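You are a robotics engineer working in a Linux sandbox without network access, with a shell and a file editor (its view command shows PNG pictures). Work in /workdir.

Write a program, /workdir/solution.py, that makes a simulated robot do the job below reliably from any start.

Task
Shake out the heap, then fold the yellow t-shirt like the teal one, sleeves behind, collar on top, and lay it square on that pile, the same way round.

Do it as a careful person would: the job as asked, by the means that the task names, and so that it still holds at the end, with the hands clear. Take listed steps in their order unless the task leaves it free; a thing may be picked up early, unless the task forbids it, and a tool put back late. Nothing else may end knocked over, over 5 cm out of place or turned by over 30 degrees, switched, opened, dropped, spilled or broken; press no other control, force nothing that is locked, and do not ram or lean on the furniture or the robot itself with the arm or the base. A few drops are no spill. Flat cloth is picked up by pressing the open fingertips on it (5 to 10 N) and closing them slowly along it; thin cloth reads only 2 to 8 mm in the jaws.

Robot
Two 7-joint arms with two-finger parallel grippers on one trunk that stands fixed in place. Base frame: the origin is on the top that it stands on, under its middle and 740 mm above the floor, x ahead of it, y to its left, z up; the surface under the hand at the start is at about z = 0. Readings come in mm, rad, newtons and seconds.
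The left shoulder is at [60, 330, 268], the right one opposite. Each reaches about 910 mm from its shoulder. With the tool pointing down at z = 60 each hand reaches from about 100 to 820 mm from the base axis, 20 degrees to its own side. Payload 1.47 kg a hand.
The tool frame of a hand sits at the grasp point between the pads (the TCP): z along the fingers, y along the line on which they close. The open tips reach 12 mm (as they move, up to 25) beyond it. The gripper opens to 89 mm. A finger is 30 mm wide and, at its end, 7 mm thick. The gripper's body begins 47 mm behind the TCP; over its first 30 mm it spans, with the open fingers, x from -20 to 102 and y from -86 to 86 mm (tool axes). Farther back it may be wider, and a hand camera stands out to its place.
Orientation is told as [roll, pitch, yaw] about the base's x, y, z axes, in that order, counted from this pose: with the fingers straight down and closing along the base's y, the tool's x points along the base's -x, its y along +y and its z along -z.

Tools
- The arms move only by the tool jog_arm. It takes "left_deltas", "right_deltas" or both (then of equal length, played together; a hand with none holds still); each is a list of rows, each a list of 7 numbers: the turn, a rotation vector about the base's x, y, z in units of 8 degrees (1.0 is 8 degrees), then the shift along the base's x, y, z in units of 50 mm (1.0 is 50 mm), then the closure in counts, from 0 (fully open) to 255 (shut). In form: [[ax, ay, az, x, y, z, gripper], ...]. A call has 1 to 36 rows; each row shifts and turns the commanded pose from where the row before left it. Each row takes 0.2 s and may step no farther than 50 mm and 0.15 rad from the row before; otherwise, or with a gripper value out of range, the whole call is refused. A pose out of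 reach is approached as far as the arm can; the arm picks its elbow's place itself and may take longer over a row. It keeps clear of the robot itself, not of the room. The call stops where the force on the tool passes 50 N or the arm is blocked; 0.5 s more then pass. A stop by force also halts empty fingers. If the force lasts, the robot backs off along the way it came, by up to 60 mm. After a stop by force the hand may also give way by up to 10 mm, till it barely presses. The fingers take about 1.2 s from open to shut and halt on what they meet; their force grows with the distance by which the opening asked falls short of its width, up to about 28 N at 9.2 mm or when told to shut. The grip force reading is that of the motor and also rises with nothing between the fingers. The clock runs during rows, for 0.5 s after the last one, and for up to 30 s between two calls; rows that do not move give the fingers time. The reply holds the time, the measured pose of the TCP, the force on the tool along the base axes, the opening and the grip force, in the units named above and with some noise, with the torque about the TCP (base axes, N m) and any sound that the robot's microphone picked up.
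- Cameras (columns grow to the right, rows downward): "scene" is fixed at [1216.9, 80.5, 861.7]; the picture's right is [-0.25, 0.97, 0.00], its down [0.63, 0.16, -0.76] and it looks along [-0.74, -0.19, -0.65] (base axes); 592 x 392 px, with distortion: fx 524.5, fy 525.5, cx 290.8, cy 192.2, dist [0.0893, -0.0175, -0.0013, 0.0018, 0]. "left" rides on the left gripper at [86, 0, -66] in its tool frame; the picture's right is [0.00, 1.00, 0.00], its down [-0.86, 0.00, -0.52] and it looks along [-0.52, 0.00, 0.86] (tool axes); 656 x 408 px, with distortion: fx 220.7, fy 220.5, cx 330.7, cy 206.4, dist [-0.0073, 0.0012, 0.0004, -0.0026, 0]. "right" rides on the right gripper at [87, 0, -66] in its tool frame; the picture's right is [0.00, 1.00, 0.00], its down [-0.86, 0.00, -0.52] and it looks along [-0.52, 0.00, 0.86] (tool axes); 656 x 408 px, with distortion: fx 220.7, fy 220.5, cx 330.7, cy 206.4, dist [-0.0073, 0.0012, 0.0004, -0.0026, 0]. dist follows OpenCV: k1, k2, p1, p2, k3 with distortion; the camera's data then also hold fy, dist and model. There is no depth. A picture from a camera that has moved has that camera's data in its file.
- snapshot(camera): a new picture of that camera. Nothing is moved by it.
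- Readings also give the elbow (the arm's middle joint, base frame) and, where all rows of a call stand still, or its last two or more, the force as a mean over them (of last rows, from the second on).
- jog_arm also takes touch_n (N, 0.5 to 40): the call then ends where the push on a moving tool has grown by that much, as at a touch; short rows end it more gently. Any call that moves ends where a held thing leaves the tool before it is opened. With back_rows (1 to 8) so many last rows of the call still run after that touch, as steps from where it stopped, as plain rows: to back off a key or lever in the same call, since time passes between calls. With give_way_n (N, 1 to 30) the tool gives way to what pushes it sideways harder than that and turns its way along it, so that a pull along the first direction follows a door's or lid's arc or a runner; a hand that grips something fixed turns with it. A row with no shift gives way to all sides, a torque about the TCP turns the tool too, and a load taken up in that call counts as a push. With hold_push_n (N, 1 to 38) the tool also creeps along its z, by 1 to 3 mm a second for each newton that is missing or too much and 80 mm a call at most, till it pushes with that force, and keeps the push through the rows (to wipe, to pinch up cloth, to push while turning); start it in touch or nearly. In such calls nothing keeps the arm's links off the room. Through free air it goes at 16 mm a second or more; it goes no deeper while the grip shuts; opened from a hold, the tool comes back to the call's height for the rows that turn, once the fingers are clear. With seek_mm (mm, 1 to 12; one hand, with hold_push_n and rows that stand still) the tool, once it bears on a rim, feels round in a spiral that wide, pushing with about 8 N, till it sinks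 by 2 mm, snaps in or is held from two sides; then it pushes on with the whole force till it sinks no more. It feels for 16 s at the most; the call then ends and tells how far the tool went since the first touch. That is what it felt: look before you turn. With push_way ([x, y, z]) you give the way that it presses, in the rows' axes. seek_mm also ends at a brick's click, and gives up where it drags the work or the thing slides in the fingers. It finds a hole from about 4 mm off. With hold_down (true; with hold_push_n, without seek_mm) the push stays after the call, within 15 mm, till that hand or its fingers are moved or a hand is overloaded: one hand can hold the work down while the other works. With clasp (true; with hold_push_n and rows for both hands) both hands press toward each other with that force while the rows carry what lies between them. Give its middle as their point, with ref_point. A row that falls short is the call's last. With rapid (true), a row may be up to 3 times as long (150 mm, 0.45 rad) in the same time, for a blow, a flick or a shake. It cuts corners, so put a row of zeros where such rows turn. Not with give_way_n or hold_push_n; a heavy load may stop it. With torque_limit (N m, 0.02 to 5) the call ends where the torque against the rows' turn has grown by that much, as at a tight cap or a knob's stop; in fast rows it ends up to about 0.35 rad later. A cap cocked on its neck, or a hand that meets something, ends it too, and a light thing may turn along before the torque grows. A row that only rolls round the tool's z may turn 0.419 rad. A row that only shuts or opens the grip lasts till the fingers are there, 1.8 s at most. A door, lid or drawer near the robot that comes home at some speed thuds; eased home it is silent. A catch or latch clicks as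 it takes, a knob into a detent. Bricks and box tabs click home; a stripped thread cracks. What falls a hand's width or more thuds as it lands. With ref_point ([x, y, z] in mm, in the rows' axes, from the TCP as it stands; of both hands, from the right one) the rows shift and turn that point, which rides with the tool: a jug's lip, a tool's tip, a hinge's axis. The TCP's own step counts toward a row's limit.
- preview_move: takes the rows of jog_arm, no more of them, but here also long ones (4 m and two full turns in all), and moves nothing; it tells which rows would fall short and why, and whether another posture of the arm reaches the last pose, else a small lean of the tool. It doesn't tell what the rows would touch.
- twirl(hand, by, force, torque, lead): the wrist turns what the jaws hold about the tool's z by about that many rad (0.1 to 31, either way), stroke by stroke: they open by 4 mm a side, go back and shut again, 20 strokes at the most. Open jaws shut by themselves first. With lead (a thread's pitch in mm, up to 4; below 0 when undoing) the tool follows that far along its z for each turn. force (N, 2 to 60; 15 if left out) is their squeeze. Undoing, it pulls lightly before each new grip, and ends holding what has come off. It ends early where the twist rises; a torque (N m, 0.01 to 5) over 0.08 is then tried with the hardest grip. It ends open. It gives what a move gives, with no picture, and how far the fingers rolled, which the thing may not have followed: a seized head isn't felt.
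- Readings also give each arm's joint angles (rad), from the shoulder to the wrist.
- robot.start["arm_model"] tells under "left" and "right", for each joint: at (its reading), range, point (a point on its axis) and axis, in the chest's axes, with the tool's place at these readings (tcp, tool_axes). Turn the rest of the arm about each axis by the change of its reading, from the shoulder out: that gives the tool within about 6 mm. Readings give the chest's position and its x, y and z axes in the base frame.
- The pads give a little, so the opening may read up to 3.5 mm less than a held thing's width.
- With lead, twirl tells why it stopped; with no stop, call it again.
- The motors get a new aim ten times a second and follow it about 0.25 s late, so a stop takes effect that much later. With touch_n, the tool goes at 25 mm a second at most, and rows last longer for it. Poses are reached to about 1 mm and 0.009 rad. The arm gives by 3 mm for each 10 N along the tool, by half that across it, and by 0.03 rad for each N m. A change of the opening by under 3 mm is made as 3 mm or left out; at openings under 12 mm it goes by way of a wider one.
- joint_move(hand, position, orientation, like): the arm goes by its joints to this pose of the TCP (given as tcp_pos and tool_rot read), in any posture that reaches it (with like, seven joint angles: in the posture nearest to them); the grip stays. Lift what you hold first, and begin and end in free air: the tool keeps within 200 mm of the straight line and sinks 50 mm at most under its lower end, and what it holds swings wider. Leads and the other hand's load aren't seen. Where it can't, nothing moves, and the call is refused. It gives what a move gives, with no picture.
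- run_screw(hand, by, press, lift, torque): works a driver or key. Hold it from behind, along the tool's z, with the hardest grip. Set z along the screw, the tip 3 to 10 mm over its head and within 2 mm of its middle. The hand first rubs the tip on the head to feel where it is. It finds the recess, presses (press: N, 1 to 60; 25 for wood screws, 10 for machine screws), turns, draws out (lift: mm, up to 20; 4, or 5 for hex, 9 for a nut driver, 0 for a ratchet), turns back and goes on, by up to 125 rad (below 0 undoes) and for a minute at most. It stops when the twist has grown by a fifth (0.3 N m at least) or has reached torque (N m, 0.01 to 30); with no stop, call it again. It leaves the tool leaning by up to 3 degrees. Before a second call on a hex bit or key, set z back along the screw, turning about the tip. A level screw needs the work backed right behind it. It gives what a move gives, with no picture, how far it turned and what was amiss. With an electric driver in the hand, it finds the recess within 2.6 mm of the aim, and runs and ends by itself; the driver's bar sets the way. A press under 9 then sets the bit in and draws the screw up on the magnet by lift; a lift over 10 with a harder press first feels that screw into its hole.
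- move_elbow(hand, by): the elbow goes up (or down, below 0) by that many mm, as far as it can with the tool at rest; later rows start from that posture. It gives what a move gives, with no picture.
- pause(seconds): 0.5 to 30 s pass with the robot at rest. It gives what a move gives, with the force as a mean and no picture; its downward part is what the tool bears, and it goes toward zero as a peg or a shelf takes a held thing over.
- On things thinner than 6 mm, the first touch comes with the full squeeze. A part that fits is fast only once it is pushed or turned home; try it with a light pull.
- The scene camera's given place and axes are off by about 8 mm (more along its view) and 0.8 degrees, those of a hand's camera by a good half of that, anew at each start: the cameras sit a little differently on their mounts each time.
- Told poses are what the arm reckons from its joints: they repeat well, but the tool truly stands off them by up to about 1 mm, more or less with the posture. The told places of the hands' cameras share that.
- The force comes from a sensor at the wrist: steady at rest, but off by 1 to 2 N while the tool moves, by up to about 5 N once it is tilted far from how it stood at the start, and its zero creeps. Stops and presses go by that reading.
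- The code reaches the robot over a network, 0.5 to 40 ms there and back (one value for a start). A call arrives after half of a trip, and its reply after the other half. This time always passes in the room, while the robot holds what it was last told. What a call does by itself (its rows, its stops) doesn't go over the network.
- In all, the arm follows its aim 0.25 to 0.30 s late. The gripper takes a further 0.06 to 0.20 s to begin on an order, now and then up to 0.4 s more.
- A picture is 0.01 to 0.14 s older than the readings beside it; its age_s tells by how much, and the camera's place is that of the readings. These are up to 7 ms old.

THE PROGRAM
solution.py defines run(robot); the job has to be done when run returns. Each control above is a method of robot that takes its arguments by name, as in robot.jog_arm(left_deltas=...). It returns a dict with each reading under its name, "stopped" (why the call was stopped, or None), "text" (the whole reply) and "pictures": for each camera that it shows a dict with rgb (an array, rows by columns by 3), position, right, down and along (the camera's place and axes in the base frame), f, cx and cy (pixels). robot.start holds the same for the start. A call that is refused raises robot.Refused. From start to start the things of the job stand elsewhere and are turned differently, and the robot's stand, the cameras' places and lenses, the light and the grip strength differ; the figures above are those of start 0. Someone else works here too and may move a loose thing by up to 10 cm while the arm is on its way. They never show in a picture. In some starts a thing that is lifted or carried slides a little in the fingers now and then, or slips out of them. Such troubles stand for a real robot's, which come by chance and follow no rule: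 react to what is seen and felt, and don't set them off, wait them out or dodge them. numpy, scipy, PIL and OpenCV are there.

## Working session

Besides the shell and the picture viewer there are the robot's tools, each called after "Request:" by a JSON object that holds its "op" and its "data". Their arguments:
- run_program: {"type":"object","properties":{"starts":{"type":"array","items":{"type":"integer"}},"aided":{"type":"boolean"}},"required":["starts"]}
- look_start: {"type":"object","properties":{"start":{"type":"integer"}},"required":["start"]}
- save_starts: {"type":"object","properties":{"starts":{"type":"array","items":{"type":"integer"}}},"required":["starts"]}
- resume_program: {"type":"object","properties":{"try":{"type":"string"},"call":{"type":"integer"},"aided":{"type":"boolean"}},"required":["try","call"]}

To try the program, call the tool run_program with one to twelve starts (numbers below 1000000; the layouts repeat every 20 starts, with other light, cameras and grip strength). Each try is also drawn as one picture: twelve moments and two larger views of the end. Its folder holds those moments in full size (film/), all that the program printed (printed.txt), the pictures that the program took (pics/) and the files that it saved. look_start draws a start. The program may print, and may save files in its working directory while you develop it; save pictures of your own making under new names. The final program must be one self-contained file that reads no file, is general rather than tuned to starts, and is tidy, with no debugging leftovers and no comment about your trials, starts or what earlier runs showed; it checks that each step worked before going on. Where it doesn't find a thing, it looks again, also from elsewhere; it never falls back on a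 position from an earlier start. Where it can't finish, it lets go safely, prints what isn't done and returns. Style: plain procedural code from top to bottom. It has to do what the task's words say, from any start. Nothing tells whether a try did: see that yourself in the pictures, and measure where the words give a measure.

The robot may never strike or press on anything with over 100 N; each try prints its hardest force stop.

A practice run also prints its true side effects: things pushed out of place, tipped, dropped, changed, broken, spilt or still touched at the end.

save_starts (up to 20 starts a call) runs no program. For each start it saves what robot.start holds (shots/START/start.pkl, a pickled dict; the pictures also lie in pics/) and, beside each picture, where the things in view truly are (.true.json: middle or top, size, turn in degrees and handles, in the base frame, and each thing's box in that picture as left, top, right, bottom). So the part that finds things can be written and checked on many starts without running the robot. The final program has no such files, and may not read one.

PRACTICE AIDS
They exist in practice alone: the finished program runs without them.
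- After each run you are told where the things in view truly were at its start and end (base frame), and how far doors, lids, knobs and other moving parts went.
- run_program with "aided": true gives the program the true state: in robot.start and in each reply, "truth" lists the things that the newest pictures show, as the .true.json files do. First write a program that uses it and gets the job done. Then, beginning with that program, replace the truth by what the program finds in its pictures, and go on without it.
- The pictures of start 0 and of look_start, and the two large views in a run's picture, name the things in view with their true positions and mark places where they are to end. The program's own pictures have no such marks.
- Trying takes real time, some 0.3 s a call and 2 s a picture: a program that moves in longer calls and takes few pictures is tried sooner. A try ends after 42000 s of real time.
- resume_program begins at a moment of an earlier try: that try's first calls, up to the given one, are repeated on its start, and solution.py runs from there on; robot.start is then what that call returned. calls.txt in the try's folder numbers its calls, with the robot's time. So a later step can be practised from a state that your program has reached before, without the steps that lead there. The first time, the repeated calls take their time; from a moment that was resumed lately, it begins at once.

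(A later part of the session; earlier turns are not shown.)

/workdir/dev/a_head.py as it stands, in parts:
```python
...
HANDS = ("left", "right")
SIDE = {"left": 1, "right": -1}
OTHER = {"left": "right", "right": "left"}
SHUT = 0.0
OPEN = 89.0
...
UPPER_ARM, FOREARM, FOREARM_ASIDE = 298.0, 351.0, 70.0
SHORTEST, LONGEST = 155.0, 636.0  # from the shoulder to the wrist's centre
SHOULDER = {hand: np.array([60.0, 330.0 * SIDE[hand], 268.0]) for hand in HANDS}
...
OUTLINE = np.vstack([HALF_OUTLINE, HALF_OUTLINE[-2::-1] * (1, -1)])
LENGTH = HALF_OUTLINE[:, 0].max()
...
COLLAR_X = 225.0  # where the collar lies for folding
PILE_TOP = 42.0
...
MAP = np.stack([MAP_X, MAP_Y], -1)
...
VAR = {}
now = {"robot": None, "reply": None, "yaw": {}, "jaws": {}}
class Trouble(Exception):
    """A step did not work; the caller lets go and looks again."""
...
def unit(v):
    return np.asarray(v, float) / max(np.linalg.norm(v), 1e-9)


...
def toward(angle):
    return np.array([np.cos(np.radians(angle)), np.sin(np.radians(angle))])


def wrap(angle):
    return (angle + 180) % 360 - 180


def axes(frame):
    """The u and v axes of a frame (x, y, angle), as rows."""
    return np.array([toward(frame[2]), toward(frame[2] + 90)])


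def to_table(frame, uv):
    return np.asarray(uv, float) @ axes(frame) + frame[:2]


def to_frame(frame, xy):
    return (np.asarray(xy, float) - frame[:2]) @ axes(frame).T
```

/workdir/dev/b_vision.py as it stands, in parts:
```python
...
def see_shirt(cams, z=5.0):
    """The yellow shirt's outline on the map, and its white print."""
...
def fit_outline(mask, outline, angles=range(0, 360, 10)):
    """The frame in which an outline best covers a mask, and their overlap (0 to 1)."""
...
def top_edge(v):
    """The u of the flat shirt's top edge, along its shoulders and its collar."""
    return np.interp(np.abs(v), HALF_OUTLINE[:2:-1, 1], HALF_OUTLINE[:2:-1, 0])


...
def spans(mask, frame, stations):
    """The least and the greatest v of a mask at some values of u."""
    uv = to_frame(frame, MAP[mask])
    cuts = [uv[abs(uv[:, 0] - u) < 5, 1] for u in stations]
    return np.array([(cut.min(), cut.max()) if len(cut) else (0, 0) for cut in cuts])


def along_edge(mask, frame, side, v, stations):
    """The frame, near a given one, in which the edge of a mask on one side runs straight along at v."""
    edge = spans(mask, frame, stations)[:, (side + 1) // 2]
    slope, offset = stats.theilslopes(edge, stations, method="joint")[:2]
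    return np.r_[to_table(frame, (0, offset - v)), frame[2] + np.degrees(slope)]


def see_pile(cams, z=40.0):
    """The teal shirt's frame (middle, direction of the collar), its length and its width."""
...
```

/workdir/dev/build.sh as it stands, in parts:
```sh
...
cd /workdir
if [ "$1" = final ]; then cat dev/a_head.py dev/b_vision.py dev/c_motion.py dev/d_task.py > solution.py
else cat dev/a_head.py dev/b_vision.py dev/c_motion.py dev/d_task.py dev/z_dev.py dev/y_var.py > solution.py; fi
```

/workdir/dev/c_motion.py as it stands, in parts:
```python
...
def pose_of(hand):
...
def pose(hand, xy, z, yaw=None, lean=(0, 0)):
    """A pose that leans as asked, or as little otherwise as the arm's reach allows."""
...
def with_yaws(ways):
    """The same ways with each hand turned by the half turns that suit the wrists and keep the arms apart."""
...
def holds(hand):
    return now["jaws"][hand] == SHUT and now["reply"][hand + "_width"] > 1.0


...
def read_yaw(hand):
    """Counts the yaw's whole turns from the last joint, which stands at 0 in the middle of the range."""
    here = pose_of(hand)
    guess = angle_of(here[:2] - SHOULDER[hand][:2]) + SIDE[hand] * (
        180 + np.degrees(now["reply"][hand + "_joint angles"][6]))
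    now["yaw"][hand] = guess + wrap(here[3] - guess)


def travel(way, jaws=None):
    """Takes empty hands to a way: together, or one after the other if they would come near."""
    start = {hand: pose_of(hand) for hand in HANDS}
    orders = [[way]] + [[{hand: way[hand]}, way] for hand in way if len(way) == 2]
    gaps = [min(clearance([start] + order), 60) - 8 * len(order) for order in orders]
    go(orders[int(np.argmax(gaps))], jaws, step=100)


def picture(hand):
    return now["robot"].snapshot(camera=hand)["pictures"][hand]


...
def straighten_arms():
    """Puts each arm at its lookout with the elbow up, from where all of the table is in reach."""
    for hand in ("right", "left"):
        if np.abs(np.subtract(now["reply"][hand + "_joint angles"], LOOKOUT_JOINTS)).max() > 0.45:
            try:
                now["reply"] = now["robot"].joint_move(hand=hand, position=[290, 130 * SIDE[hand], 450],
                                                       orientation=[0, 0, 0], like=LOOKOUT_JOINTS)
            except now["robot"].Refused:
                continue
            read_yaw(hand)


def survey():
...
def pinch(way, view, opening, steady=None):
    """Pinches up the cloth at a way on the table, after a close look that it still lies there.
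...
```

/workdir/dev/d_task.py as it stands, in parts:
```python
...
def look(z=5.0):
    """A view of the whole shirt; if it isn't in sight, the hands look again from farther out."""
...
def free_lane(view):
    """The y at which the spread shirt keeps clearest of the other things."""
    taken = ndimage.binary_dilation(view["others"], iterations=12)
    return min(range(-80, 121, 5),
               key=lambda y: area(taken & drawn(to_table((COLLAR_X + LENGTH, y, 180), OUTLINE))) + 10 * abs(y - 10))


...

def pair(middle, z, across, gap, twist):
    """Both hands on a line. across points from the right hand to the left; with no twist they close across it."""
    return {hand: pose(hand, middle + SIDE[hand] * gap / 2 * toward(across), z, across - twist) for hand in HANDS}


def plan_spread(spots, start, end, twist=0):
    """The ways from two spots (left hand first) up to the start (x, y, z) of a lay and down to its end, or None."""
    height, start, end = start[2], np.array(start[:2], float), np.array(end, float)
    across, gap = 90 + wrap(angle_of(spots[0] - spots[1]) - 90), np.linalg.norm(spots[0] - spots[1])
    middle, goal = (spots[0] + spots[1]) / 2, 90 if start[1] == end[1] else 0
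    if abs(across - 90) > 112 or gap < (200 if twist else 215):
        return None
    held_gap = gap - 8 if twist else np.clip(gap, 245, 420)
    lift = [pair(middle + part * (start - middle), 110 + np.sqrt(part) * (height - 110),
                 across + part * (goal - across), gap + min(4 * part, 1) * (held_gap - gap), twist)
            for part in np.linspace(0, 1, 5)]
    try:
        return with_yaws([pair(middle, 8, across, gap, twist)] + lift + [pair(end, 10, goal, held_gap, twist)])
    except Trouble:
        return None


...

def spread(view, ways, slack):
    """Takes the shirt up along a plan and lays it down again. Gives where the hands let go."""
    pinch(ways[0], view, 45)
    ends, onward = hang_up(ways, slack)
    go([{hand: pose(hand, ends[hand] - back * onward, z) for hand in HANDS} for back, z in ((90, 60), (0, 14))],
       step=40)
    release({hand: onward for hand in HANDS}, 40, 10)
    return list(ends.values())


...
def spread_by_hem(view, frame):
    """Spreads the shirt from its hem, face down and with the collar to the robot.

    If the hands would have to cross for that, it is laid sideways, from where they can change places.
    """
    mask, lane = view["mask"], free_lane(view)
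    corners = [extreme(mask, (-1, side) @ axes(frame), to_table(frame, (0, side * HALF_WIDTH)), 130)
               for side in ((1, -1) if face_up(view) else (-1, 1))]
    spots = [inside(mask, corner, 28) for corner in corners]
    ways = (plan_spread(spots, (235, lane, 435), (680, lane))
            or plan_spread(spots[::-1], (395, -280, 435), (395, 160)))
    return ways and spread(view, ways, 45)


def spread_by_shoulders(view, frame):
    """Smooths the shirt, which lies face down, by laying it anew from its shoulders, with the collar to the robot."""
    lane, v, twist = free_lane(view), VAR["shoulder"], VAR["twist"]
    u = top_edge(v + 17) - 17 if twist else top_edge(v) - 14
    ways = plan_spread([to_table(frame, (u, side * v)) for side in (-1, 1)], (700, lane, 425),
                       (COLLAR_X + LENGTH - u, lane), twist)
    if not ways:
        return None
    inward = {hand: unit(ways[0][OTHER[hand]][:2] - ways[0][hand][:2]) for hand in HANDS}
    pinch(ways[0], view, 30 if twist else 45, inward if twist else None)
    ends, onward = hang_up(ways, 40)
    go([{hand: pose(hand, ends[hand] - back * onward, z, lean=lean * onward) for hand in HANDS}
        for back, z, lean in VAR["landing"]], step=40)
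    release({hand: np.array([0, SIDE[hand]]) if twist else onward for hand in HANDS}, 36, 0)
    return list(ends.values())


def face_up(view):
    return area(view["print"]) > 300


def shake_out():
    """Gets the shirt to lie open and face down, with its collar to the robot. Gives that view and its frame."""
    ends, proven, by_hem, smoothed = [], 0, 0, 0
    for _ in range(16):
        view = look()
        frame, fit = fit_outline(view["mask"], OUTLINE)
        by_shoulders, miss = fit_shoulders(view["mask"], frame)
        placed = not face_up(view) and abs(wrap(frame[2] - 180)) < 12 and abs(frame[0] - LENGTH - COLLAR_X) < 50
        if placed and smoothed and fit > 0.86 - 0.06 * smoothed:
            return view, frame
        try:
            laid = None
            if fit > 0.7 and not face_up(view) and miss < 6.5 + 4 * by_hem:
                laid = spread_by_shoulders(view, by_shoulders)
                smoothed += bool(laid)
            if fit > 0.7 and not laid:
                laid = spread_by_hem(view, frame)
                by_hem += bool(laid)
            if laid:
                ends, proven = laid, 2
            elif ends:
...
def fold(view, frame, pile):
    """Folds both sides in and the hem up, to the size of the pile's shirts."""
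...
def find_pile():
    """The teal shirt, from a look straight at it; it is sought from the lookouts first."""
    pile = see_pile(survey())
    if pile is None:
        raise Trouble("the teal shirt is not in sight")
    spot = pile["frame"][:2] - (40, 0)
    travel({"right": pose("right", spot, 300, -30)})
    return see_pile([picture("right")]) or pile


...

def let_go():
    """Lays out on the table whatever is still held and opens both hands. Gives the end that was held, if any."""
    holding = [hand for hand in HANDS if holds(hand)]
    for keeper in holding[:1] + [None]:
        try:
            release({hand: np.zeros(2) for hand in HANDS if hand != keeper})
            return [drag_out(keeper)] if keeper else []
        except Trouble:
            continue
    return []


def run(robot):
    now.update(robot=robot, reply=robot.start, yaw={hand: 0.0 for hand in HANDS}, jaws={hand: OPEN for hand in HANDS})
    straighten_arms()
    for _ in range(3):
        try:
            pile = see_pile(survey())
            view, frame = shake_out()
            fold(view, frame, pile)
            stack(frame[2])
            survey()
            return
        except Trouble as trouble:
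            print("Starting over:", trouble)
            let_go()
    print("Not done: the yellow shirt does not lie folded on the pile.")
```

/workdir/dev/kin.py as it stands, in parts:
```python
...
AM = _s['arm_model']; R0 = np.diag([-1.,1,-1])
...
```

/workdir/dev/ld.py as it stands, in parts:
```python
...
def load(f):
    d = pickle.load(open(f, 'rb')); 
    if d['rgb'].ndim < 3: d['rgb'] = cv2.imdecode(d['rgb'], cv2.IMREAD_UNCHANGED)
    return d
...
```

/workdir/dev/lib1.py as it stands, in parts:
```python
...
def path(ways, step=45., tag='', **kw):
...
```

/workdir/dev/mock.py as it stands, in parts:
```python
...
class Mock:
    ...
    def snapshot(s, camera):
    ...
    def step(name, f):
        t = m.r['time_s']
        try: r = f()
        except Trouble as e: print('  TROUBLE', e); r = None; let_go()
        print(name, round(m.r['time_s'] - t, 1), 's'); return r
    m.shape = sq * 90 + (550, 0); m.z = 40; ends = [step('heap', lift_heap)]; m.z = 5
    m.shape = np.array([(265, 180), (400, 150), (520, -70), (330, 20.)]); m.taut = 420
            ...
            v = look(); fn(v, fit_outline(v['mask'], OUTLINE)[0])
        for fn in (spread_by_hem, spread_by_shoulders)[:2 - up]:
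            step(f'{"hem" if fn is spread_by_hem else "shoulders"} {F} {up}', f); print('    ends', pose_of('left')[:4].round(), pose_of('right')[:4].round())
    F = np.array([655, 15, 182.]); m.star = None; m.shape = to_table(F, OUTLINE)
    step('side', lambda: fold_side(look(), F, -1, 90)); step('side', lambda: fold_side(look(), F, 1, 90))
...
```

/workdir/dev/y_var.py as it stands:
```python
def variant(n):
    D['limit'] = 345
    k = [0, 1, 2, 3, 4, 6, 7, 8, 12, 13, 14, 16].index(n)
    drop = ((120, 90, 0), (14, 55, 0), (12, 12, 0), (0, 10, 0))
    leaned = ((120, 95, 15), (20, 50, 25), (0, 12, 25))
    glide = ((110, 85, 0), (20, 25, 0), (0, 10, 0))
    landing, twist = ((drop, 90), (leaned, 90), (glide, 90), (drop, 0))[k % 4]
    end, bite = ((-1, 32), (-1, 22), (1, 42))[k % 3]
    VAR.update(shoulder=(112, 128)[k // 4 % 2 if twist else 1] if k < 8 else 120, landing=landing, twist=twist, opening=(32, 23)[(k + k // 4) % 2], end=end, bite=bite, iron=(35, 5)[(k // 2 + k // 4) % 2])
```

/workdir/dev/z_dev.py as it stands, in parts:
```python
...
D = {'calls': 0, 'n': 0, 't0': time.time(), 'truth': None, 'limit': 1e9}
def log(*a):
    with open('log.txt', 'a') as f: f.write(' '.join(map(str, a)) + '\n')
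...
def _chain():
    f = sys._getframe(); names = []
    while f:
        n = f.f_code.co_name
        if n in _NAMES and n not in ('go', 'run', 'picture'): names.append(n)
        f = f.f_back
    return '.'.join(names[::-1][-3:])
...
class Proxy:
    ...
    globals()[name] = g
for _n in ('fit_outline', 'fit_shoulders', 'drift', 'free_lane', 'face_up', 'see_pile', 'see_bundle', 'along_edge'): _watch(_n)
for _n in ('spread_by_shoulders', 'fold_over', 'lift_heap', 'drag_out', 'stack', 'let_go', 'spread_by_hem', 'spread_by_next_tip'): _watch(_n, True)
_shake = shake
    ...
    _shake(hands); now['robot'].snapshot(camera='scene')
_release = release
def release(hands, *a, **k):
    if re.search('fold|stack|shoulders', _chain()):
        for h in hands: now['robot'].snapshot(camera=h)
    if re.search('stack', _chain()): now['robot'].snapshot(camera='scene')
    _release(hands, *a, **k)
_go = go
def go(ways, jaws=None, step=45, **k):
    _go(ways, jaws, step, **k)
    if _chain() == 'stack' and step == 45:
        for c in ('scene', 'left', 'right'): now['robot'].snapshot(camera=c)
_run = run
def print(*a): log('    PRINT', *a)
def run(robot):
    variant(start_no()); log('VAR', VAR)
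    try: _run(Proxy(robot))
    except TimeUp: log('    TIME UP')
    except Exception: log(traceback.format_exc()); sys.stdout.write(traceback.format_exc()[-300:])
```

```bash
cd /workdir; grep -A28 -E "^#73 " runs/009_start12/log.txt | cut -c1-260 | head -24; python3 - <<'E'
import re
for d in ('009_start8','009_start13','009_start3'):
    T=[(int(m[1]),float(m[2]),int(m[3])) for m in re.finditer(r'#(\d+) \[[^\]]*\] t=([\d.]+) real=(\d+)',open(f'/workdir/runs/{d}/log.txt').read())]
    print(d,[ (round(T[i][1]),round((T[i+14][2]-T[i][2])/(T[i+14][1]-T[i][1]))) for i in range(0,len(T)-14,14)])
E
cat dev/kin.py
```

```text
#73 [spread.release.release] t=136.2 real=3142 stop=None
    l [516.3, 180.3, 39.0] [   0.    0. -180.] F[-0.1, 0.1, 0.0] w=39.9 g=0.0 q=[-1.895, -0.581, 2.192, 2.161, 0.712, 0.75, -0.176]
    r [270.0, 179.4, 38.2] [  0.  -0. 180.] F[-0.1, -0.4, 0.4] w=39.9 g=0.0 q=[0.497, 0.702, 0.768, 1.866, -0.641, 0.843, 1.597]
#74 [spread.release.release] t=137.4 real=3162 stop=None
    l [515.8, 190.2, 112.1] [   0.    0. -180.] F[0.3, -0.1, -0.1] w=39.9 g=0.0 q=[-1.751, -0.414, 1.993, 2.157, 0.499, 0.867, -0.059]
    r [269.7, 189.3, 111.5] [ -0.   0. 180.] F[-0.3, -0.5, 0.4] w=39.9 g=0.1 q=[0.449, 0.604, 0.871, 1.805, -0.548, 0.988, 1.545]
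#75 [look.survey.travel] t=138.9 real=3167 stop=None
    l [516.1, 189.8, 111.9] [  -0.    0. -180.] F[0.1, 0.1, -0.2] w=88.8 g=0.0 q=[-1.754, -0.415, 1.997, 2.155, 0.501, 0.869, -0.059]
    r [271.5, 161.2, 141.4] [  -0.    0. -164.] F[-0.2, -0.4, 0.1] w=88.8 g=0.0 q=[0.295, 0.506, 0.991, 1.89, -0.497, 1.012, 1.229]
    TEXT right hand out of reach, approached as far as the arm can: row 1 (row 1: the arm would meet the other arm; short by 6.0 mm and 0.035 rad)
#76 [look.survey.straighten_arms] t=142.6 real=3176 stop=None
    l [290.6, 129.2, 449.8] [-0.  0. -0.] F[0.1, 0.1, 0.1] w=88.8 g=0.1 q=[0.721, -0.487, -0.005, 1.854, 0.0, 1.772, -2.426]
    r [271.5, 161.4, 141.3] [  -0.    0. -164.] F[-0.2, -0.3, 0.3] w=88.8 g=0.1 q=[0.297, 0.506, 0.991, 1.89, -0.497, 1.012, 1.229]
#77 [shake_out.look.survey] PIC s024 left
    T [[272, 200, 12], [515, 194, 7], [556, -96, 1], [260, -73, 1]] neck [386.0, -185.0, 2.0] open 0.79 top 40.0
#78 [shake_out.look.survey] PIC s025 right
    T [[272, 200, 12], [515, 194, 7], [556, -96, 1], [260, -73, 1]] neck [386.0, -185.0, 2.0] open 0.79 top 40.0
    RET fit_outline [[184.4, -150.5, 50.0], 0.495]
    RET fit_shoulders [[24.3, -23.1, 14.6], 7.362]
    RET face_up False
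    CALL spread_by_next_tip [[[516.4, 160.0], [270.4, 160.0]], 2]
    RET free_lane 10
#79 [spread.pinch.travel] t=145.7 real=3185 stop=None
    l [378.1, 172.5, 87.6] [ 0.  0. 79.] F[0.0, 0.2, 0.0] w=44.7 g=0.1 q=[0.386, -0.126, 0.075, 2.635, 0.019, 0.637, -1.311]
009_start8 [(2, 24), (31, 19), (68, 19), (100, 18), (143, 15), (189, 9), (224, 18), (262, 22)]
009_start13 [(6, 25), (32, 27), (74, 22), (118, 20), (156, 30), (186, 13), (225, 21)]
009_start3 [(2, 26), (29, 21), (66, 40), (97, 35), (136, 32), (168, 20), (206, 18), (245, 12), (279, 11)]
import numpy as np, pickle
from scipy.spatial.transform import Rotation as Rot
_s = pickle.load(open('/workdir/shots/0/start.pkl','rb'))
AM = _s['arm_model']; R0 = np.diag([-1.,1,-1])
def fk(h, q):
    m = AM[h]; R = np.eye(3); t = np.zeros(3); pts=[]; axs=[]
    for i in range(7):
        a = np.array(m['axis'][i]); p = np.array(m['point'][i])
        pts.append(R@p+t); axs.append(R@a)
        Ri = Rot.from_rotvec(a/np.linalg.norm(a)*(q[i]-m['at'][i])).as_matrix()
        t = t + R@(p-Ri@p); R = R@Ri
    off = np.array([0,0,268.])
    return R@np.array(m['tcp'])+t+off, R@np.array(m['tool_axes']).T, np.array(pts)+off, np.array(axs)
def ik(h, p, R, q0=None, it=150):
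    m = AM[h]; rg = np.array(m['range']); q = np.array(m['at'] if q0 is None else q0, float)
    T = R.as_matrix()@R0
    for k in range(it):
        P, M, pts, axs = fk(h, q)
        e = np.r_[(p-P)/300, Rot.from_matrix(T@M.T).as_rotvec()]
        if np.linalg.norm(e) < 1e-3: break
        J = np.vstack([np.cross(axs, P-pts).T/300, axs.T])
        e = e*min(1, .3/np.linalg.norm(e))
        w = np.ones(7)
        for _ in range(3):
            dq = w*(J.T@np.linalg.solve((J*w)@J.T+1e-3*np.eye(6), e))
            bad = ((q+dq < rg[:,0]+.03)|(q+dq > rg[:,1]-.03)) & (w>0)
            if not bad.any(): break
            w[bad]=0
        q = np.clip(q+dq, rg[:,0]+.03, rg[:,1]-.03)
    P, M, pts, axs = fk(h, q)
    return q, np.linalg.norm(P-p), np.degrees(Rot.from_matrix(T@M.T).magnitude())
def E(roll=0, pitch=0, yaw=0): return Rot.from_euler('xyz', [roll, pitch, yaw], degrees=True)
```

```bash
cd /workdir; cp solution.py tmp/sol_009.py; cat > solution.py <<'E'
import time
def run(robot):
    t=time.time()
    for i in range(10): robot.snapshot(camera="left")
    print(round(t%10000), round(time.time()%10000), robot.start["time_s"], sorted(robot.start.keys()))
E
```

```text
(no output)
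```

Request:
{"op": "resume_program", "data": {"try": "009_start8", "call": 2, "aided": true}}

```text
start 8: the program ran to its end; ended at 4 s after 10 calls; force stops 0; side effects: none; picture: runs/010_start8/film.png
truly, at the start (base frame, mm): small yellow t-shirt middle [553.0, -1.0, 32.0], its own corners (two of the hem, then the upper outer ends) [[474.0, -6.0, 1.0], [546.0, 3.0, 1.0], [602.0, -99.0, 1.0], [498.0, 76.0, 1.0]], the middle of its top edge [637.0, -23.0, 5.0], 21% lying open; folded small teal t-shirt middle [549.0, -434.0, 31.0], turned 113.0 degrees; folded small red t-shirt middle [542.0, -442.0, 10.0], turned 110.0 degrees
truly, at the end (base frame, mm): small yellow t-shirt middle [553.0, -1.0, 32.0], its own corners (two of the hem, then the upper outer ends) [[474.0, -6.0, 1.0], [546.0, 3.0, 1.0], [602.0, -99.0, 1.0], [498.0, 76.0, 1.0]], the middle of its top edge [637.0, -23.0, 5.0], 21% lying open
1679 1685 3.4 ['arm_model', 'chest axes', 'chest position', "left joints allow a turn about the tool's z of", 'left_contact_force', 'left_elbow', 'left_grip_force', 'left_joint angles', 'left_moment', 'left_tcp_pos', 'left_tool_rot', 'left_width', 'pictures', "right joints allow a turn about the tool's z of", 'right_contact_force', 'right_elbow', 'right_grip_force', 'right_joint angles', 'right_moment', 'right_tcp_pos', 'right_tool_rot', 'right_width', 'stopped', 'text', 'time_s', 'truth']
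```

Request:
{"op": "resume_program", "data": {"try": "009_start3", "call": 2, "aided": true}}

```text
start 3: the program ran to its end; ended at 4 s after 10 calls; force stops 0; side effects: none; picture: runs/011_start3/film.png
truly, at the start (base frame, mm): small yellow t-shirt middle [553.0, -1.0, 32.0], its own corners (two of the hem, then the upper outer ends) [[474.0, -6.0, 1.0], [546.0, 3.0, 1.0], [602.0, -99.0, 1.0], [498.0, 76.0, 1.0]], the middle of its top edge [637.0, -23.0, 5.0], 21% lying open; folded small teal t-shirt middle [636.0, -430.0, 31.0], turned 79.0 degrees; folded small red t-shirt middle [626.0, -428.0, 10.0], turned 77.0 degrees; blue shorts middle [578.0, 359.0, 9.0], its own corners (two of the hem, then the upper outer ends) [[516.0, 541.0, 5.0], [501.0, 521.0, 13.0], [423.0, 408.0, 2.0], [424.0, 418.0, 14.0]], the middle of its top edge [420.0, 228.0, 17.0], 33% lying open
truly, at the end (base frame, mm): small yellow t-shirt middle [553.0, -1.0, 32.0], its own corners (two of the hem, then the upper outer ends) [[474.0, -6.0, 1.0], [546.0, 3.0, 1.0], [602.0, -99.0, 1.0], [498.0, 76.0, 1.0]], the middle of its top edge [637.0, -23.0, 5.0], 21% lying open
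1741 1750 3.5 ['arm_model', 'chest axes', 'chest position', 'left_contact_force', 'left_elbow', 'left_grip_force', 'left_joint angles', 'left_moment', 'left_tcp_pos', 'left_tool_rot', 'left_width', 'pictures', 'right_contact_force', 'right_elbow', 'right_grip_force', 'right_joint angles', 'right_moment', 'right_tcp_pos', 'right_tool_rot', 'right_width', 'stopped', 'text', 'time_s', 'truth']
```

```bash
cd /workdir; python3 - <<'E'
import json,numpy as np
for n in range(20):
    T=json.load(open(f'/workdir/shots/{n}/pics/000_scene.true.json'))['things']
    t=[t for t in T if 'teal' in t['name']]
    if not t: print(n,'-'); continue
    t=t[0]; c=np.array(t['centre'][:2]); a=np.radians(t['yaw']-90); ax=np.array([np.cos(a),np.sin(a)]); lf=np.array([-ax[1],ax[0]])
    d=lambda u,v,s=(60,330): round(np.linalg.norm(c+u*ax+v*lf-s))
    print(n,c,round(t['yaw']-90),'far-left',d(92,70),'near-left',d(-100,70),'right: far-right',d(92,-70,(60,-330)), (c+92*ax-70*lf).round())
E
sed -n '/^# -* folding/,$p' dev/d_task.py | head -5; python3 - <<'E'
import sys; sys.path.insert(0,'/workdir/dev')
from kin import *
print(np.array(AM['left']['range']).round(2).tolist())
E
```

```text
0 [ 440. -355.] -22 far-left 819 near-left 662 right: far-right 456 [ 499. -454.]
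1 [ 450. -332.] 16 far-left 731 near-left 680 right: far-right 500 [ 558. -374.]
2 [ 487. -392.] -8 far-left 849 near-left 723 right: far-right 528 [ 568. -474.]
3 [ 636. -430.] -11 far-left 982 near-left 833 right: far-right 679 [ 713. -516.]
4 [ 575. -336.] 9 far-left 833 near-left 734 right: far-right 620 [ 677. -391.]
5 [ 467. -437.] -11 far-left 879 near-left 752 right: far-right 521 [ 544. -523.]
6 [ 540. -458.] -5 far-left 928 near-left 808 right: far-right 602 [ 626. -536.]
7 [ 612. -438.] 7 far-left 936 near-left 838 right: far-right 673 [ 712. -496.]
8 [ 549. -434.] 23 far-left 860 near-left 826 right: far-right 615 [ 661. -462.]
9 [ 514. -408.] -27 far-left 915 near-left 745 right: far-right 536 [ 564. -512.]
10 [ 526. -364.] 32 far-left 775 near-left 769 right: far-right 583 [ 641. -375.]
11 [ 485. -363.] -5 far-left 820 near-left 698 right: far-right 522 [ 571. -441.]
12 [ 523. -356.] -4 far-left 837 near-left 712 right: far-right 559 [ 610. -432.]
13 [ 446. -455.] -11 far-left 882 near-left 759 right: far-right 509 [ 523. -541.]
14 [ 462. -425.] 28 far-left 791 near-left 792 right: far-right 528 [ 576. -444.]
15 [ 582. -399.] 23 far-left 855 near-left 811 right: far-right 641 [ 694. -427.]
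16 [ 564. -454.] -10 far-left 950 near-left 813 right: far-right 619 [ 642. -539.]
17 [ 605. -418.] 32 far-left 868 near-left 854 right: far-right 667 [ 720. -429.]
18 [ 478. -417.] -8 far-left 864 near-left 741 right: far-right 527 [ 559. -499.]
19 [ 613. -378.] -12 far-left 931 near-left 777 right: far-right 643 [ 688. -466.]
# ---------------------------------------------------------------- folding

def fold_over(view, spots, line_point, inward, opening, end_lean):
    """Pinches the cloth at a spot for each hand and folds it over a line, in the direction inward."""
    ways = []
[[-3.05, 3.05], [-2.02, 2.06], [-3.05, 3.05], [-0.05, 3.16], [-3.05, 3.05], [-1.66, 3.11], [-3.05, 3.05]]
```

```bash
cd /workdir; python3 - <<'E'
s=open('dev/d_task.py').read()
a,b=s.index("# ---------------------------------------------------------------- folding"),s.index("def let_go(")
s=s[:a]+'''# ---------------------------------------------------------------- folding

def tuck_side(view, frame, side, crease):
    """Pinches up a crease along v = side * crease and lays it down again with the side and its sleeve under it."""
    uv = to_frame(frame, MAP[view["mask"]]) * (1, side)
    hem = uv[abs(uv[:, 1] - crease) < 22, 0].min() + 21
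    shoulder = uv[abs(uv[:, 1] - crease - 20) < 4, 0].max() - 17
    along, inward = axes(frame) * [[1], [-side]]
    far_hand = "left" if inward[1] < 0 else "right"
    spots = {far_hand: to_table(frame, (hem, side * (crease - 22))),
             OTHER[far_hand]: to_table(frame, (shoulder, side * (crease - 22)))}
    apart = {far_hand: -along, OTHER[far_hand]: along}
    ways = with_yaws([{hand: pose(hand, spots[hand] + shift * inward + stretch * apart[hand], z, frame[2])
                       for hand in HANDS}
                      for shift, z, stretch in VAR["arc"]])
    pinch(ways[0], view, 45, {hand: inward for hand in HANDS})
    go(ways[1:-2], step=35)
    go(ways[-2:], step=30)
    release({hand: -inward for hand in HANDS}, 36, 15)


def fold_sides(view, frame, width):
    """Tucks both sides under, so that a strip of the given width is left. Gives its view and its frame."""
    frame = along_edge(view["mask"], frame, 0, 0, np.arange(30, 221, 10))
    tuck_side(view, frame, -1, width / 2)
    view = look()
    frame = along_edge(view["mask"], frame, -1, -width / 2, np.arange(50, 371, 20))
    tuck_side(view, frame, 1, width / 2)
    view = look(10.0)
    return view, along_edge(view["mask"], frame, 0, 0, np.arange(50, 371, 20))


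# ---------------------------------------------------------------- stacking

def find_pile():
    """The teal shirt, from a look straight at it; it is sought from the lookouts first."""
    pile = see_pile(survey())
    if pile is None:
        raise Trouble("the teal shirt is not in sight")
    spot = pile["frame"][:2] - (40, 0)
    travel({"right": pose("right", spot, 300, -30)})
    return see_pile([picture("right")]) or pile


def stack(view, frame, pile):
    """Lifts the strip by its middle, which folds it in half, and lays it on the pile with the collar on top.

    Where the left hand can't reach far enough, it lets go early and the right hand draws the shirt into place.
    """
    length, goal = pile["length"] + 16, pile["frame"]
    crease = np.percentile(to_frame(frame, MAP[view["mask"]])[:, 0], 99.8) - length
    half_gap = max(np.ptp(spans(view["mask"], frame, [crease])) / 2 - 21, 66)
    hang, held = length - 22, 20 - length / 2
    turn = wrap(goal[2] - frame[2])

    def both(place, u, z, yaw, shift=(0, 0)):
        return {hand: pose(hand, to_table(place, (u, -SIDE[hand] * half_gap)) + shift, z, yaw) for hand in HANDS}

    pull = unit(to_table(goal, (held, half_gap)) - goal[:2])
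    corner = to_table(goal, (held, -half_gap))
    short = next(d for d in range(0, 400, 5) if np.linalg.norm(corner - d * pull - SHOULDER["left"][:2]) < VAR["reach"])
    yaw = frame[2] + 90
    lift = [both(frame, crease + shift, z, yaw) for shift, z in ((0, 10), (25, 80), (80, 165), (135, hang + 30))]
    lay = [both(goal, held + behind, PILE_TOP + z, yaw + turn, -short * pull)
           for behind, z in ((hang + 30, hang + 25), (hang + 30, hang + 5), (45, 42), (0, 18))]
    ways = with_yaws(lift + lay)
    pinch(ways[0], view, 45)
    go(ways[1:4], step=35)
    go(ways[4:5], step=35)
    go(ways[5:], step=30)
    outward = -toward(goal[2])
    if short > 5:
        release({"left": outward}, 36, 15)
        travel({"left": pose("left", (400, 0), 300)})
        go([{"right": pose("right", pose_of("right")[:2] + short * pull, PILE_TOP + 20)}], step=20)
    release({hand: outward for hand in HANDS if holds(hand)}, 36, 15)
    find_pile_done(pile)


def find_pile_done(pile):
    survey()
    travel({"right": pose("right", pile["frame"][:2] - (40, 0), 300, -30)}, OPEN)
    see_shirt([picture("right")], 60.0)


'''+s[b:]
s=s.replace('''            pile = see_pile(survey())
            view, frame = shake_out()
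            fold(view, frame, pile)
            stack(frame[2])
            survey()
''','''            view, frame = shake_out()
            pile = find_pile()
            stack(*fold_sides(view, frame, pile["width"] + 10), pile)
''')
# face up now
s=s.replace("for side in ((1, -1) if face_up(view) else (-1, 1))]\n    spots = [inside","for side in ((-1, 1) if face_up(view) else (1, -1))]\n    spots = [inside")
s=s.replace("from its hem, face down and","from its hem, face up and").replace("which lies face down","which lies face up").replace("open and face down","open and face up")
s=s.replace("placed = not face_up(view)","placed = face_up(view)").replace("if fit > 0.7 and not face_up(view)","if fit > 0.7 and face_up(view)")
a,b=s.index('    lane, v, twist = free_lane'),s.index("def face_up")
s=s[:a]+'''    lane, u = free_lane(view), top_edge(128) - 14
    ways = plan_spread([to_table(frame, (u, side * 128)) for side in (-1, 1)], (700, lane, 425),
                       (COLLAR_X + LENGTH - u, lane))
    return ways and spread(view, ways, 40, ((120, 90), (14, 55), (12, 12), (0, 10)), 0)


'''+s[b:]
s=s.replace('''def spread(view, ways, slack):''','''def spread(view, ways, slack, landing=((90, 60), (0, 14)), stroke=10):''').replace("for back, z in ((90, 60), (0, 14))],\n       step=40)","for back, z in landing], step=40)").replace("for hand in HANDS}, 40, 10)","for hand in HANDS}, 38, stroke)")
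s=s.replace(", twist):",  "):").replace("with no twist they close across it","they close at right angles to it").replace("across - twist","across").replace(", twist=0)",")").replace("gap < (200 if twist else 215)","gap < 215").replace("gap - 8 if twist else ","").replace(", twist)",")")
open('dev/d_task.py','w').write(s)

s=open('dev/b_vision.py').read()
s=s.replace('''in which the edge of a mask on one side runs straight along at v."""
    edge = spans(mask, frame, stations)[:, (side + 1) // 2]''','''in which a mask's edge (side -1 or 1) or its middle (0) runs along at v."""
    edge = spans(mask, frame, stations) @ ((1 - side) / 2, (1 + side) / 2)''')
open('dev/b_vision.py','w').write(s)
s=open('dev/a_head.py').read()
s=s.replace("155.0, 636.0","155.0, 628.0")
open('dev/a_head.py','w').write(s)
s=open('dev/c_motion.py').read()
s=s.replace('''    for hand in ("right", "left"):
        if np.abs''','''    for hand in ("right", "left", "right"):
        if np.abs''')
open('dev/c_motion.py','w').write(s)

s=open('dev/z_dev.py').read()
s=s.replace("'see_pile', 'see_bundle', 'along_edge')","'see_pile', 'along_edge')").replace("'fold_over', 'lift_heap'","'tuck_side', 'lift_heap'")
a,b=s.index("_release = release"),s.index("_run = run")
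s=s[:a]+'''_go = go
def go(ways, jaws=None, step=45, **k):
    _go(ways, jaws, step, **k)
    if _chain().split('.')[-1] in ('stack', 'tuck_side'):
        for c in ('scene', 'left', 'right'): now['robot'].snapshot(camera=c)
'''+s[b:]
s=s.replace("    try: _run(Proxy(robot))","""    try:
        if robot.start['time_s'] > 5:
            now.update(robot=Proxy(robot), reply=robot.start, yaw={h: 0. for h in HANDS}, jaws={h: OPEN if robot.start[h + '_width'] > 15 else SHUT for h in HANDS})
            for h in HANDS: read_yaw(h)
            D['limit'] = 1e9; resumed()
        else: _run(Proxy(robot))""")
open('dev/z_dev.py','w').write(s)
open('dev/y_var.py','w').write('''def variant(n):
    D['limit'] = 345
    VAR.update(reach=850, arc=((0, 8, 0), (10, 58, 2), (47, 112, 2), (105, 146, 2), (154, 155, 2), (30, 30, 2), (-6, 12, 2)))
def resumed():
    view = look(); frame = fit_outline(view['mask'], OUTLINE)[0]
    pile = find_pile()
    stack(*fold_sides(view, frame, pile["width"] + 10), pile)
''')
s=open('dev/mock.py').read()
a=s.index("    F = np.array([655, 15, 182.])")
s=s[:a]+'''    F = np.array([655, 15, 182.]); m.star = None; m.shape = to_table(F, OUTLINE); pile = find_pile()
    step('side', lambda: tuck_side(look(), F, -1, 91)); step('side', lambda: tuck_side(look(), F, 1, 91))
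    m.shape = to_table(F, sq * (215, 90) + (215, 0)); step('stack', lambda: stack(look(), F, pile))
'''
s=s.replace("(spread_by_hem, spread_by_shoulders)[:2 - up]","(spread_by_hem, spread_by_shoulders)[:1 + up]")
s=s.replace("    m.shape = sq * 90 + (550, 0); m.z = 40;","    if len(sys.argv) > 2: step = lambda name, f, step=step: step(name, f) if name in ('side', 'stack') else None\n    m.shape = sq * 90 + (550, 0); m.z = 40;").replace("; print('    ends',","; len(sys.argv) > 2 or print('    ends',")
open('dev/mock.py','w').write(s)
E
sh dev/build.sh; for n in 8 0 1 3 9 10 13 16 17; do echo "== $n"; python3 dev/mock.py $n f 2>&1 | cut -c1-220; done
```

```text
== 8
side 14.6 s
side 16.6 s
  TROUBLE the hands have no room there
stack 5.5 s
== 0
side 14.4 s
side 16.6 s
  REACH stack.release left (16, 2, array([ 574., -326.,  152.]), array([  33.,  -17., -117.]), array([ 0.76,  1.49,  1.49,  0.3 , -1.57,  1.01,  2.28]))
  REACH find_pile_done.survey.travel left (120, 15, array([334.,  60., 405.]), array([-6.,  0., 38.]), array([ 0.55,  0.78,  1.99,  0.3 , -1.57,  2.6 , -1.42]))
stack 29.7 s
== 1
side 14.4 s
side 16.6 s
  TROUBLE the hands have no room there
stack 5.5 s
== 3
side 14.8 s
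side 16.6 s
  REACH stack.release left (17, 1, array([ 668., -273.,  150.]), array([  41.,  -24., -110.]), array([ 0.64,  1.55,  1.43,  0.29, -1.57,  0.78,  2.37]))
  REACH stack.travel left (93, 13, array([400.,   0., 324.]), array([  -0.,    0., -101.]), array([ 0.6 ,  1.  ,  1.83,  0.29, -1.57,  2.42,  2.37]))
  REACH find_pile_done.survey.travel left (120, 14, array([298., 122., 442.]), array([-0.,  0., 17.]), array([ 0.44,  0.62,  1.74,  0.29, -1.19,  2.74, -1.78]))
stack 33.3 s
== 9
side 14.6 s
side 16.6 s
  REACH stack.release left (10, 1, array([ 617., -329.,   82.]), array([  34.,  -14., -121.]), array([ 0.86,  1.34,  0.02,  0.6 , -0.  ,  0.57,  1.96]))
stack 32.3 s
== 10
side 14.6 s
side 16.6 s
  TROUBLE the hands have no room there
stack 5.5 s
== 13
side 14.6 s
side 16.6 s
  REACH stack.release left (9, 1, array([ 550., -372.,  150.]), array([  36.,  -29., -111.]), array([ 0.96,  1.59,  0.03,  0.03, -0.03,  0.75,  2.34]))
  REACH stack.travel left (87, 12, array([400.,  -0., 324.]), array([   0.,    0., -101.]), array([ 0.77,  0.99, -0.18,  0.03,  0.18,  2.34,  2.13]))
  REACH find_pile_done.survey.travel left (115, 13, array([312., 104., 425.]), array([ 0.,  0., 52.]), array([ 0.71,  0.65, -1.64,  0.03,  1.57,  2.71, -1.61]))
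stack 32.5 s
== 16
side 14.8 s
side 16.6 s
stack 33.1 s
== 17
side 14.8 s
side 16.6 s
  TROUBLE the hands have no room there
stack 5.5 s
```

```bash
cd /workdir; ls; ls dev runs; wc -l dev/*.py; cat dev/a_head.py
```

```text
dev
pics
runs
shots
solution.py
start0
tmp
dev:
a_head.py
arms.py
b_vision.py
brief.py
build.sh
c_motion.py
d_task.py
e1.py
e2.py
e3.py
fits.py
folds.py
kin.py
ld.py
lib0.py
lib1.py
mock.py
mont.py
pics.py
seq.py
vis0.py
y_var.py
z_dev.py

runs:
002_start0
003_start1
003_start12
003_start3
003_start6
004_start0
004_start1
004_start12
004_start13
004_start14
004_start15
004_start2
004_start3
004_start4
004_start6
004_start7
004_start8
005_start2
006_start0
006_start1
006_start4
006_start6
006_start7
006_start8
006_start9
007_start0
007_start1
007_start12
007_start13
007_start14
007_start16
007_start2
007_start3
007_start4
007_start6
007_start7
007_start8
008_start0
008_start1
008_start12
008_start13
008_start14
008_start16
008_start2
008_start3
008_start4
008_start6
008_start7
008_start8
009_start0
009_start1
009_start12
009_start13
009_start14
009_start16
009_start2
009_start3
009_start4
009_start6
009_start7
009_start8
010_start8
011_start3
   79 dev/a_head.py
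   16 dev/arms.py
  182 dev/b_vision.py
   16 dev/brief.py
  221 dev/c_motion.py
  298 dev/d_task.py
   12 dev/e1.py
   81 dev/e2.py
   26 dev/e3.py
   18 dev/fits.py
   20 dev/folds.py
   32 dev/kin.py
   19 dev/ld.py
   53 dev/lib0.py
   96 dev/lib1.py
   91 dev/mock.py
   25 dev/mont.py
   10 dev/pics.py
   13 dev/seq.py
   23 dev/vis0.py
    7 dev/y_var.py
   78 dev/z_dev.py
 1416 total
"""Shakes out the yellow t-shirt, folds it like the teal one and lays it on that pile.

Lengths are in mm and angles in degrees, in the base frame.
"""
import itertools

import cv2
import numpy as np
from scipy import ndimage, optimize, stats
from scipy.spatial.transform import Rotation

HANDS = ("left", "right")
SIDE = {"left": 1, "right": -1}
OTHER = {"left": "right", "right": "left"}
SHUT = 0.0
OPEN = 89.0
FINGER = 24.0  # from the TCP to the shut fingertips
WRIST_BACK, WRIST_ASIDE = 271.0, 76.0  # from the shut fingertips to the wrist's centre
UPPER_ARM, FOREARM, FOREARM_ASIDE = 298.0, 351.0, 70.0
SHORTEST, LONGEST = 155.0, 628.0  # from the shoulder to the wrist's centre
SHOULDER = {hand: np.array([60.0, 330.0 * SIDE[hand], 268.0]) for hand in HANDS}
LOOKOUT_JOINTS = [0.72, -0.45, 0.0, 1.85, 0.0, 1.75, -2.42]
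# Balls (x, y, z, radius) that enclose a hand which points down, from its fingertips.
HAND_BALLS = np.array([(0, 0, 24, 30), (0, 50, 79, 38), (0, -50, 79, 38), (0, 0, 124, 58), (-80, 0, 99, 28),
                       (0, 0, 194, 50), (0, 0, 271, 55)], float)

# The flat shirt: u runs from the hem to the collar, v across it.
HALF_OUTLINE = np.array([(0, 157), (258, 157), (243, 196), (335, 240), (388, 140), (427, 55), (417, 0)], float)
OUTLINE = np.vstack([HALF_OUTLINE, HALF_OUTLINE[-2::-1] * (1, -1)])
LENGTH = HALF_OUTLINE[:, 0].max()
HALF_WIDTH = HALF_OUTLINE[0, 1]
COLLAR_X = 225.0  # where the collar lies for folding
PILE_TOP = 42.0

# The map of the table top into which all pictures are drawn.
CELL = 2.0
MAP_X, MAP_Y = np.meshgrid(np.arange(70, 790, CELL), np.arange(-610, 610, CELL), indexing="ij")
MAP = np.stack([MAP_X, MAP_Y], -1)
SIMPLEX = np.array([(0, 0, 0), (20, 0, 0), (0, 20, 0), (0, 0, 4)], float)  # first steps in fitting a frame

VAR = {}
now = {"robot": None, "reply": None, "yaw": {}, "jaws": {}}


class Trouble(Exception):
    """A step did not work; the caller lets go and looks again."""


# ---------------------------------------------------------------- plane geometry

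def unit(v):
    return np.asarray(v, float) / max(np.linalg.norm(v), 1e-9)


def angle_of(v):
    return float(np.degrees(np.arctan2(v[1], v[0])))


def toward(angle):
    return np.array([np.cos(np.radians(angle)), np.sin(np.radians(angle))])


def wrap(angle):
    return (angle + 180) % 360 - 180


def axes(frame):
    """The u and v axes of a frame (x, y, angle), as rows."""
    return np.array([toward(frame[2]), toward(frame[2] + 90)])


def to_table(frame, uv):
    return np.asarray(uv, float) @ axes(frame) + frame[:2]


def to_frame(frame, xy):
    return (np.asarray(xy, float) - frame[:2]) @ axes(frame).T
```

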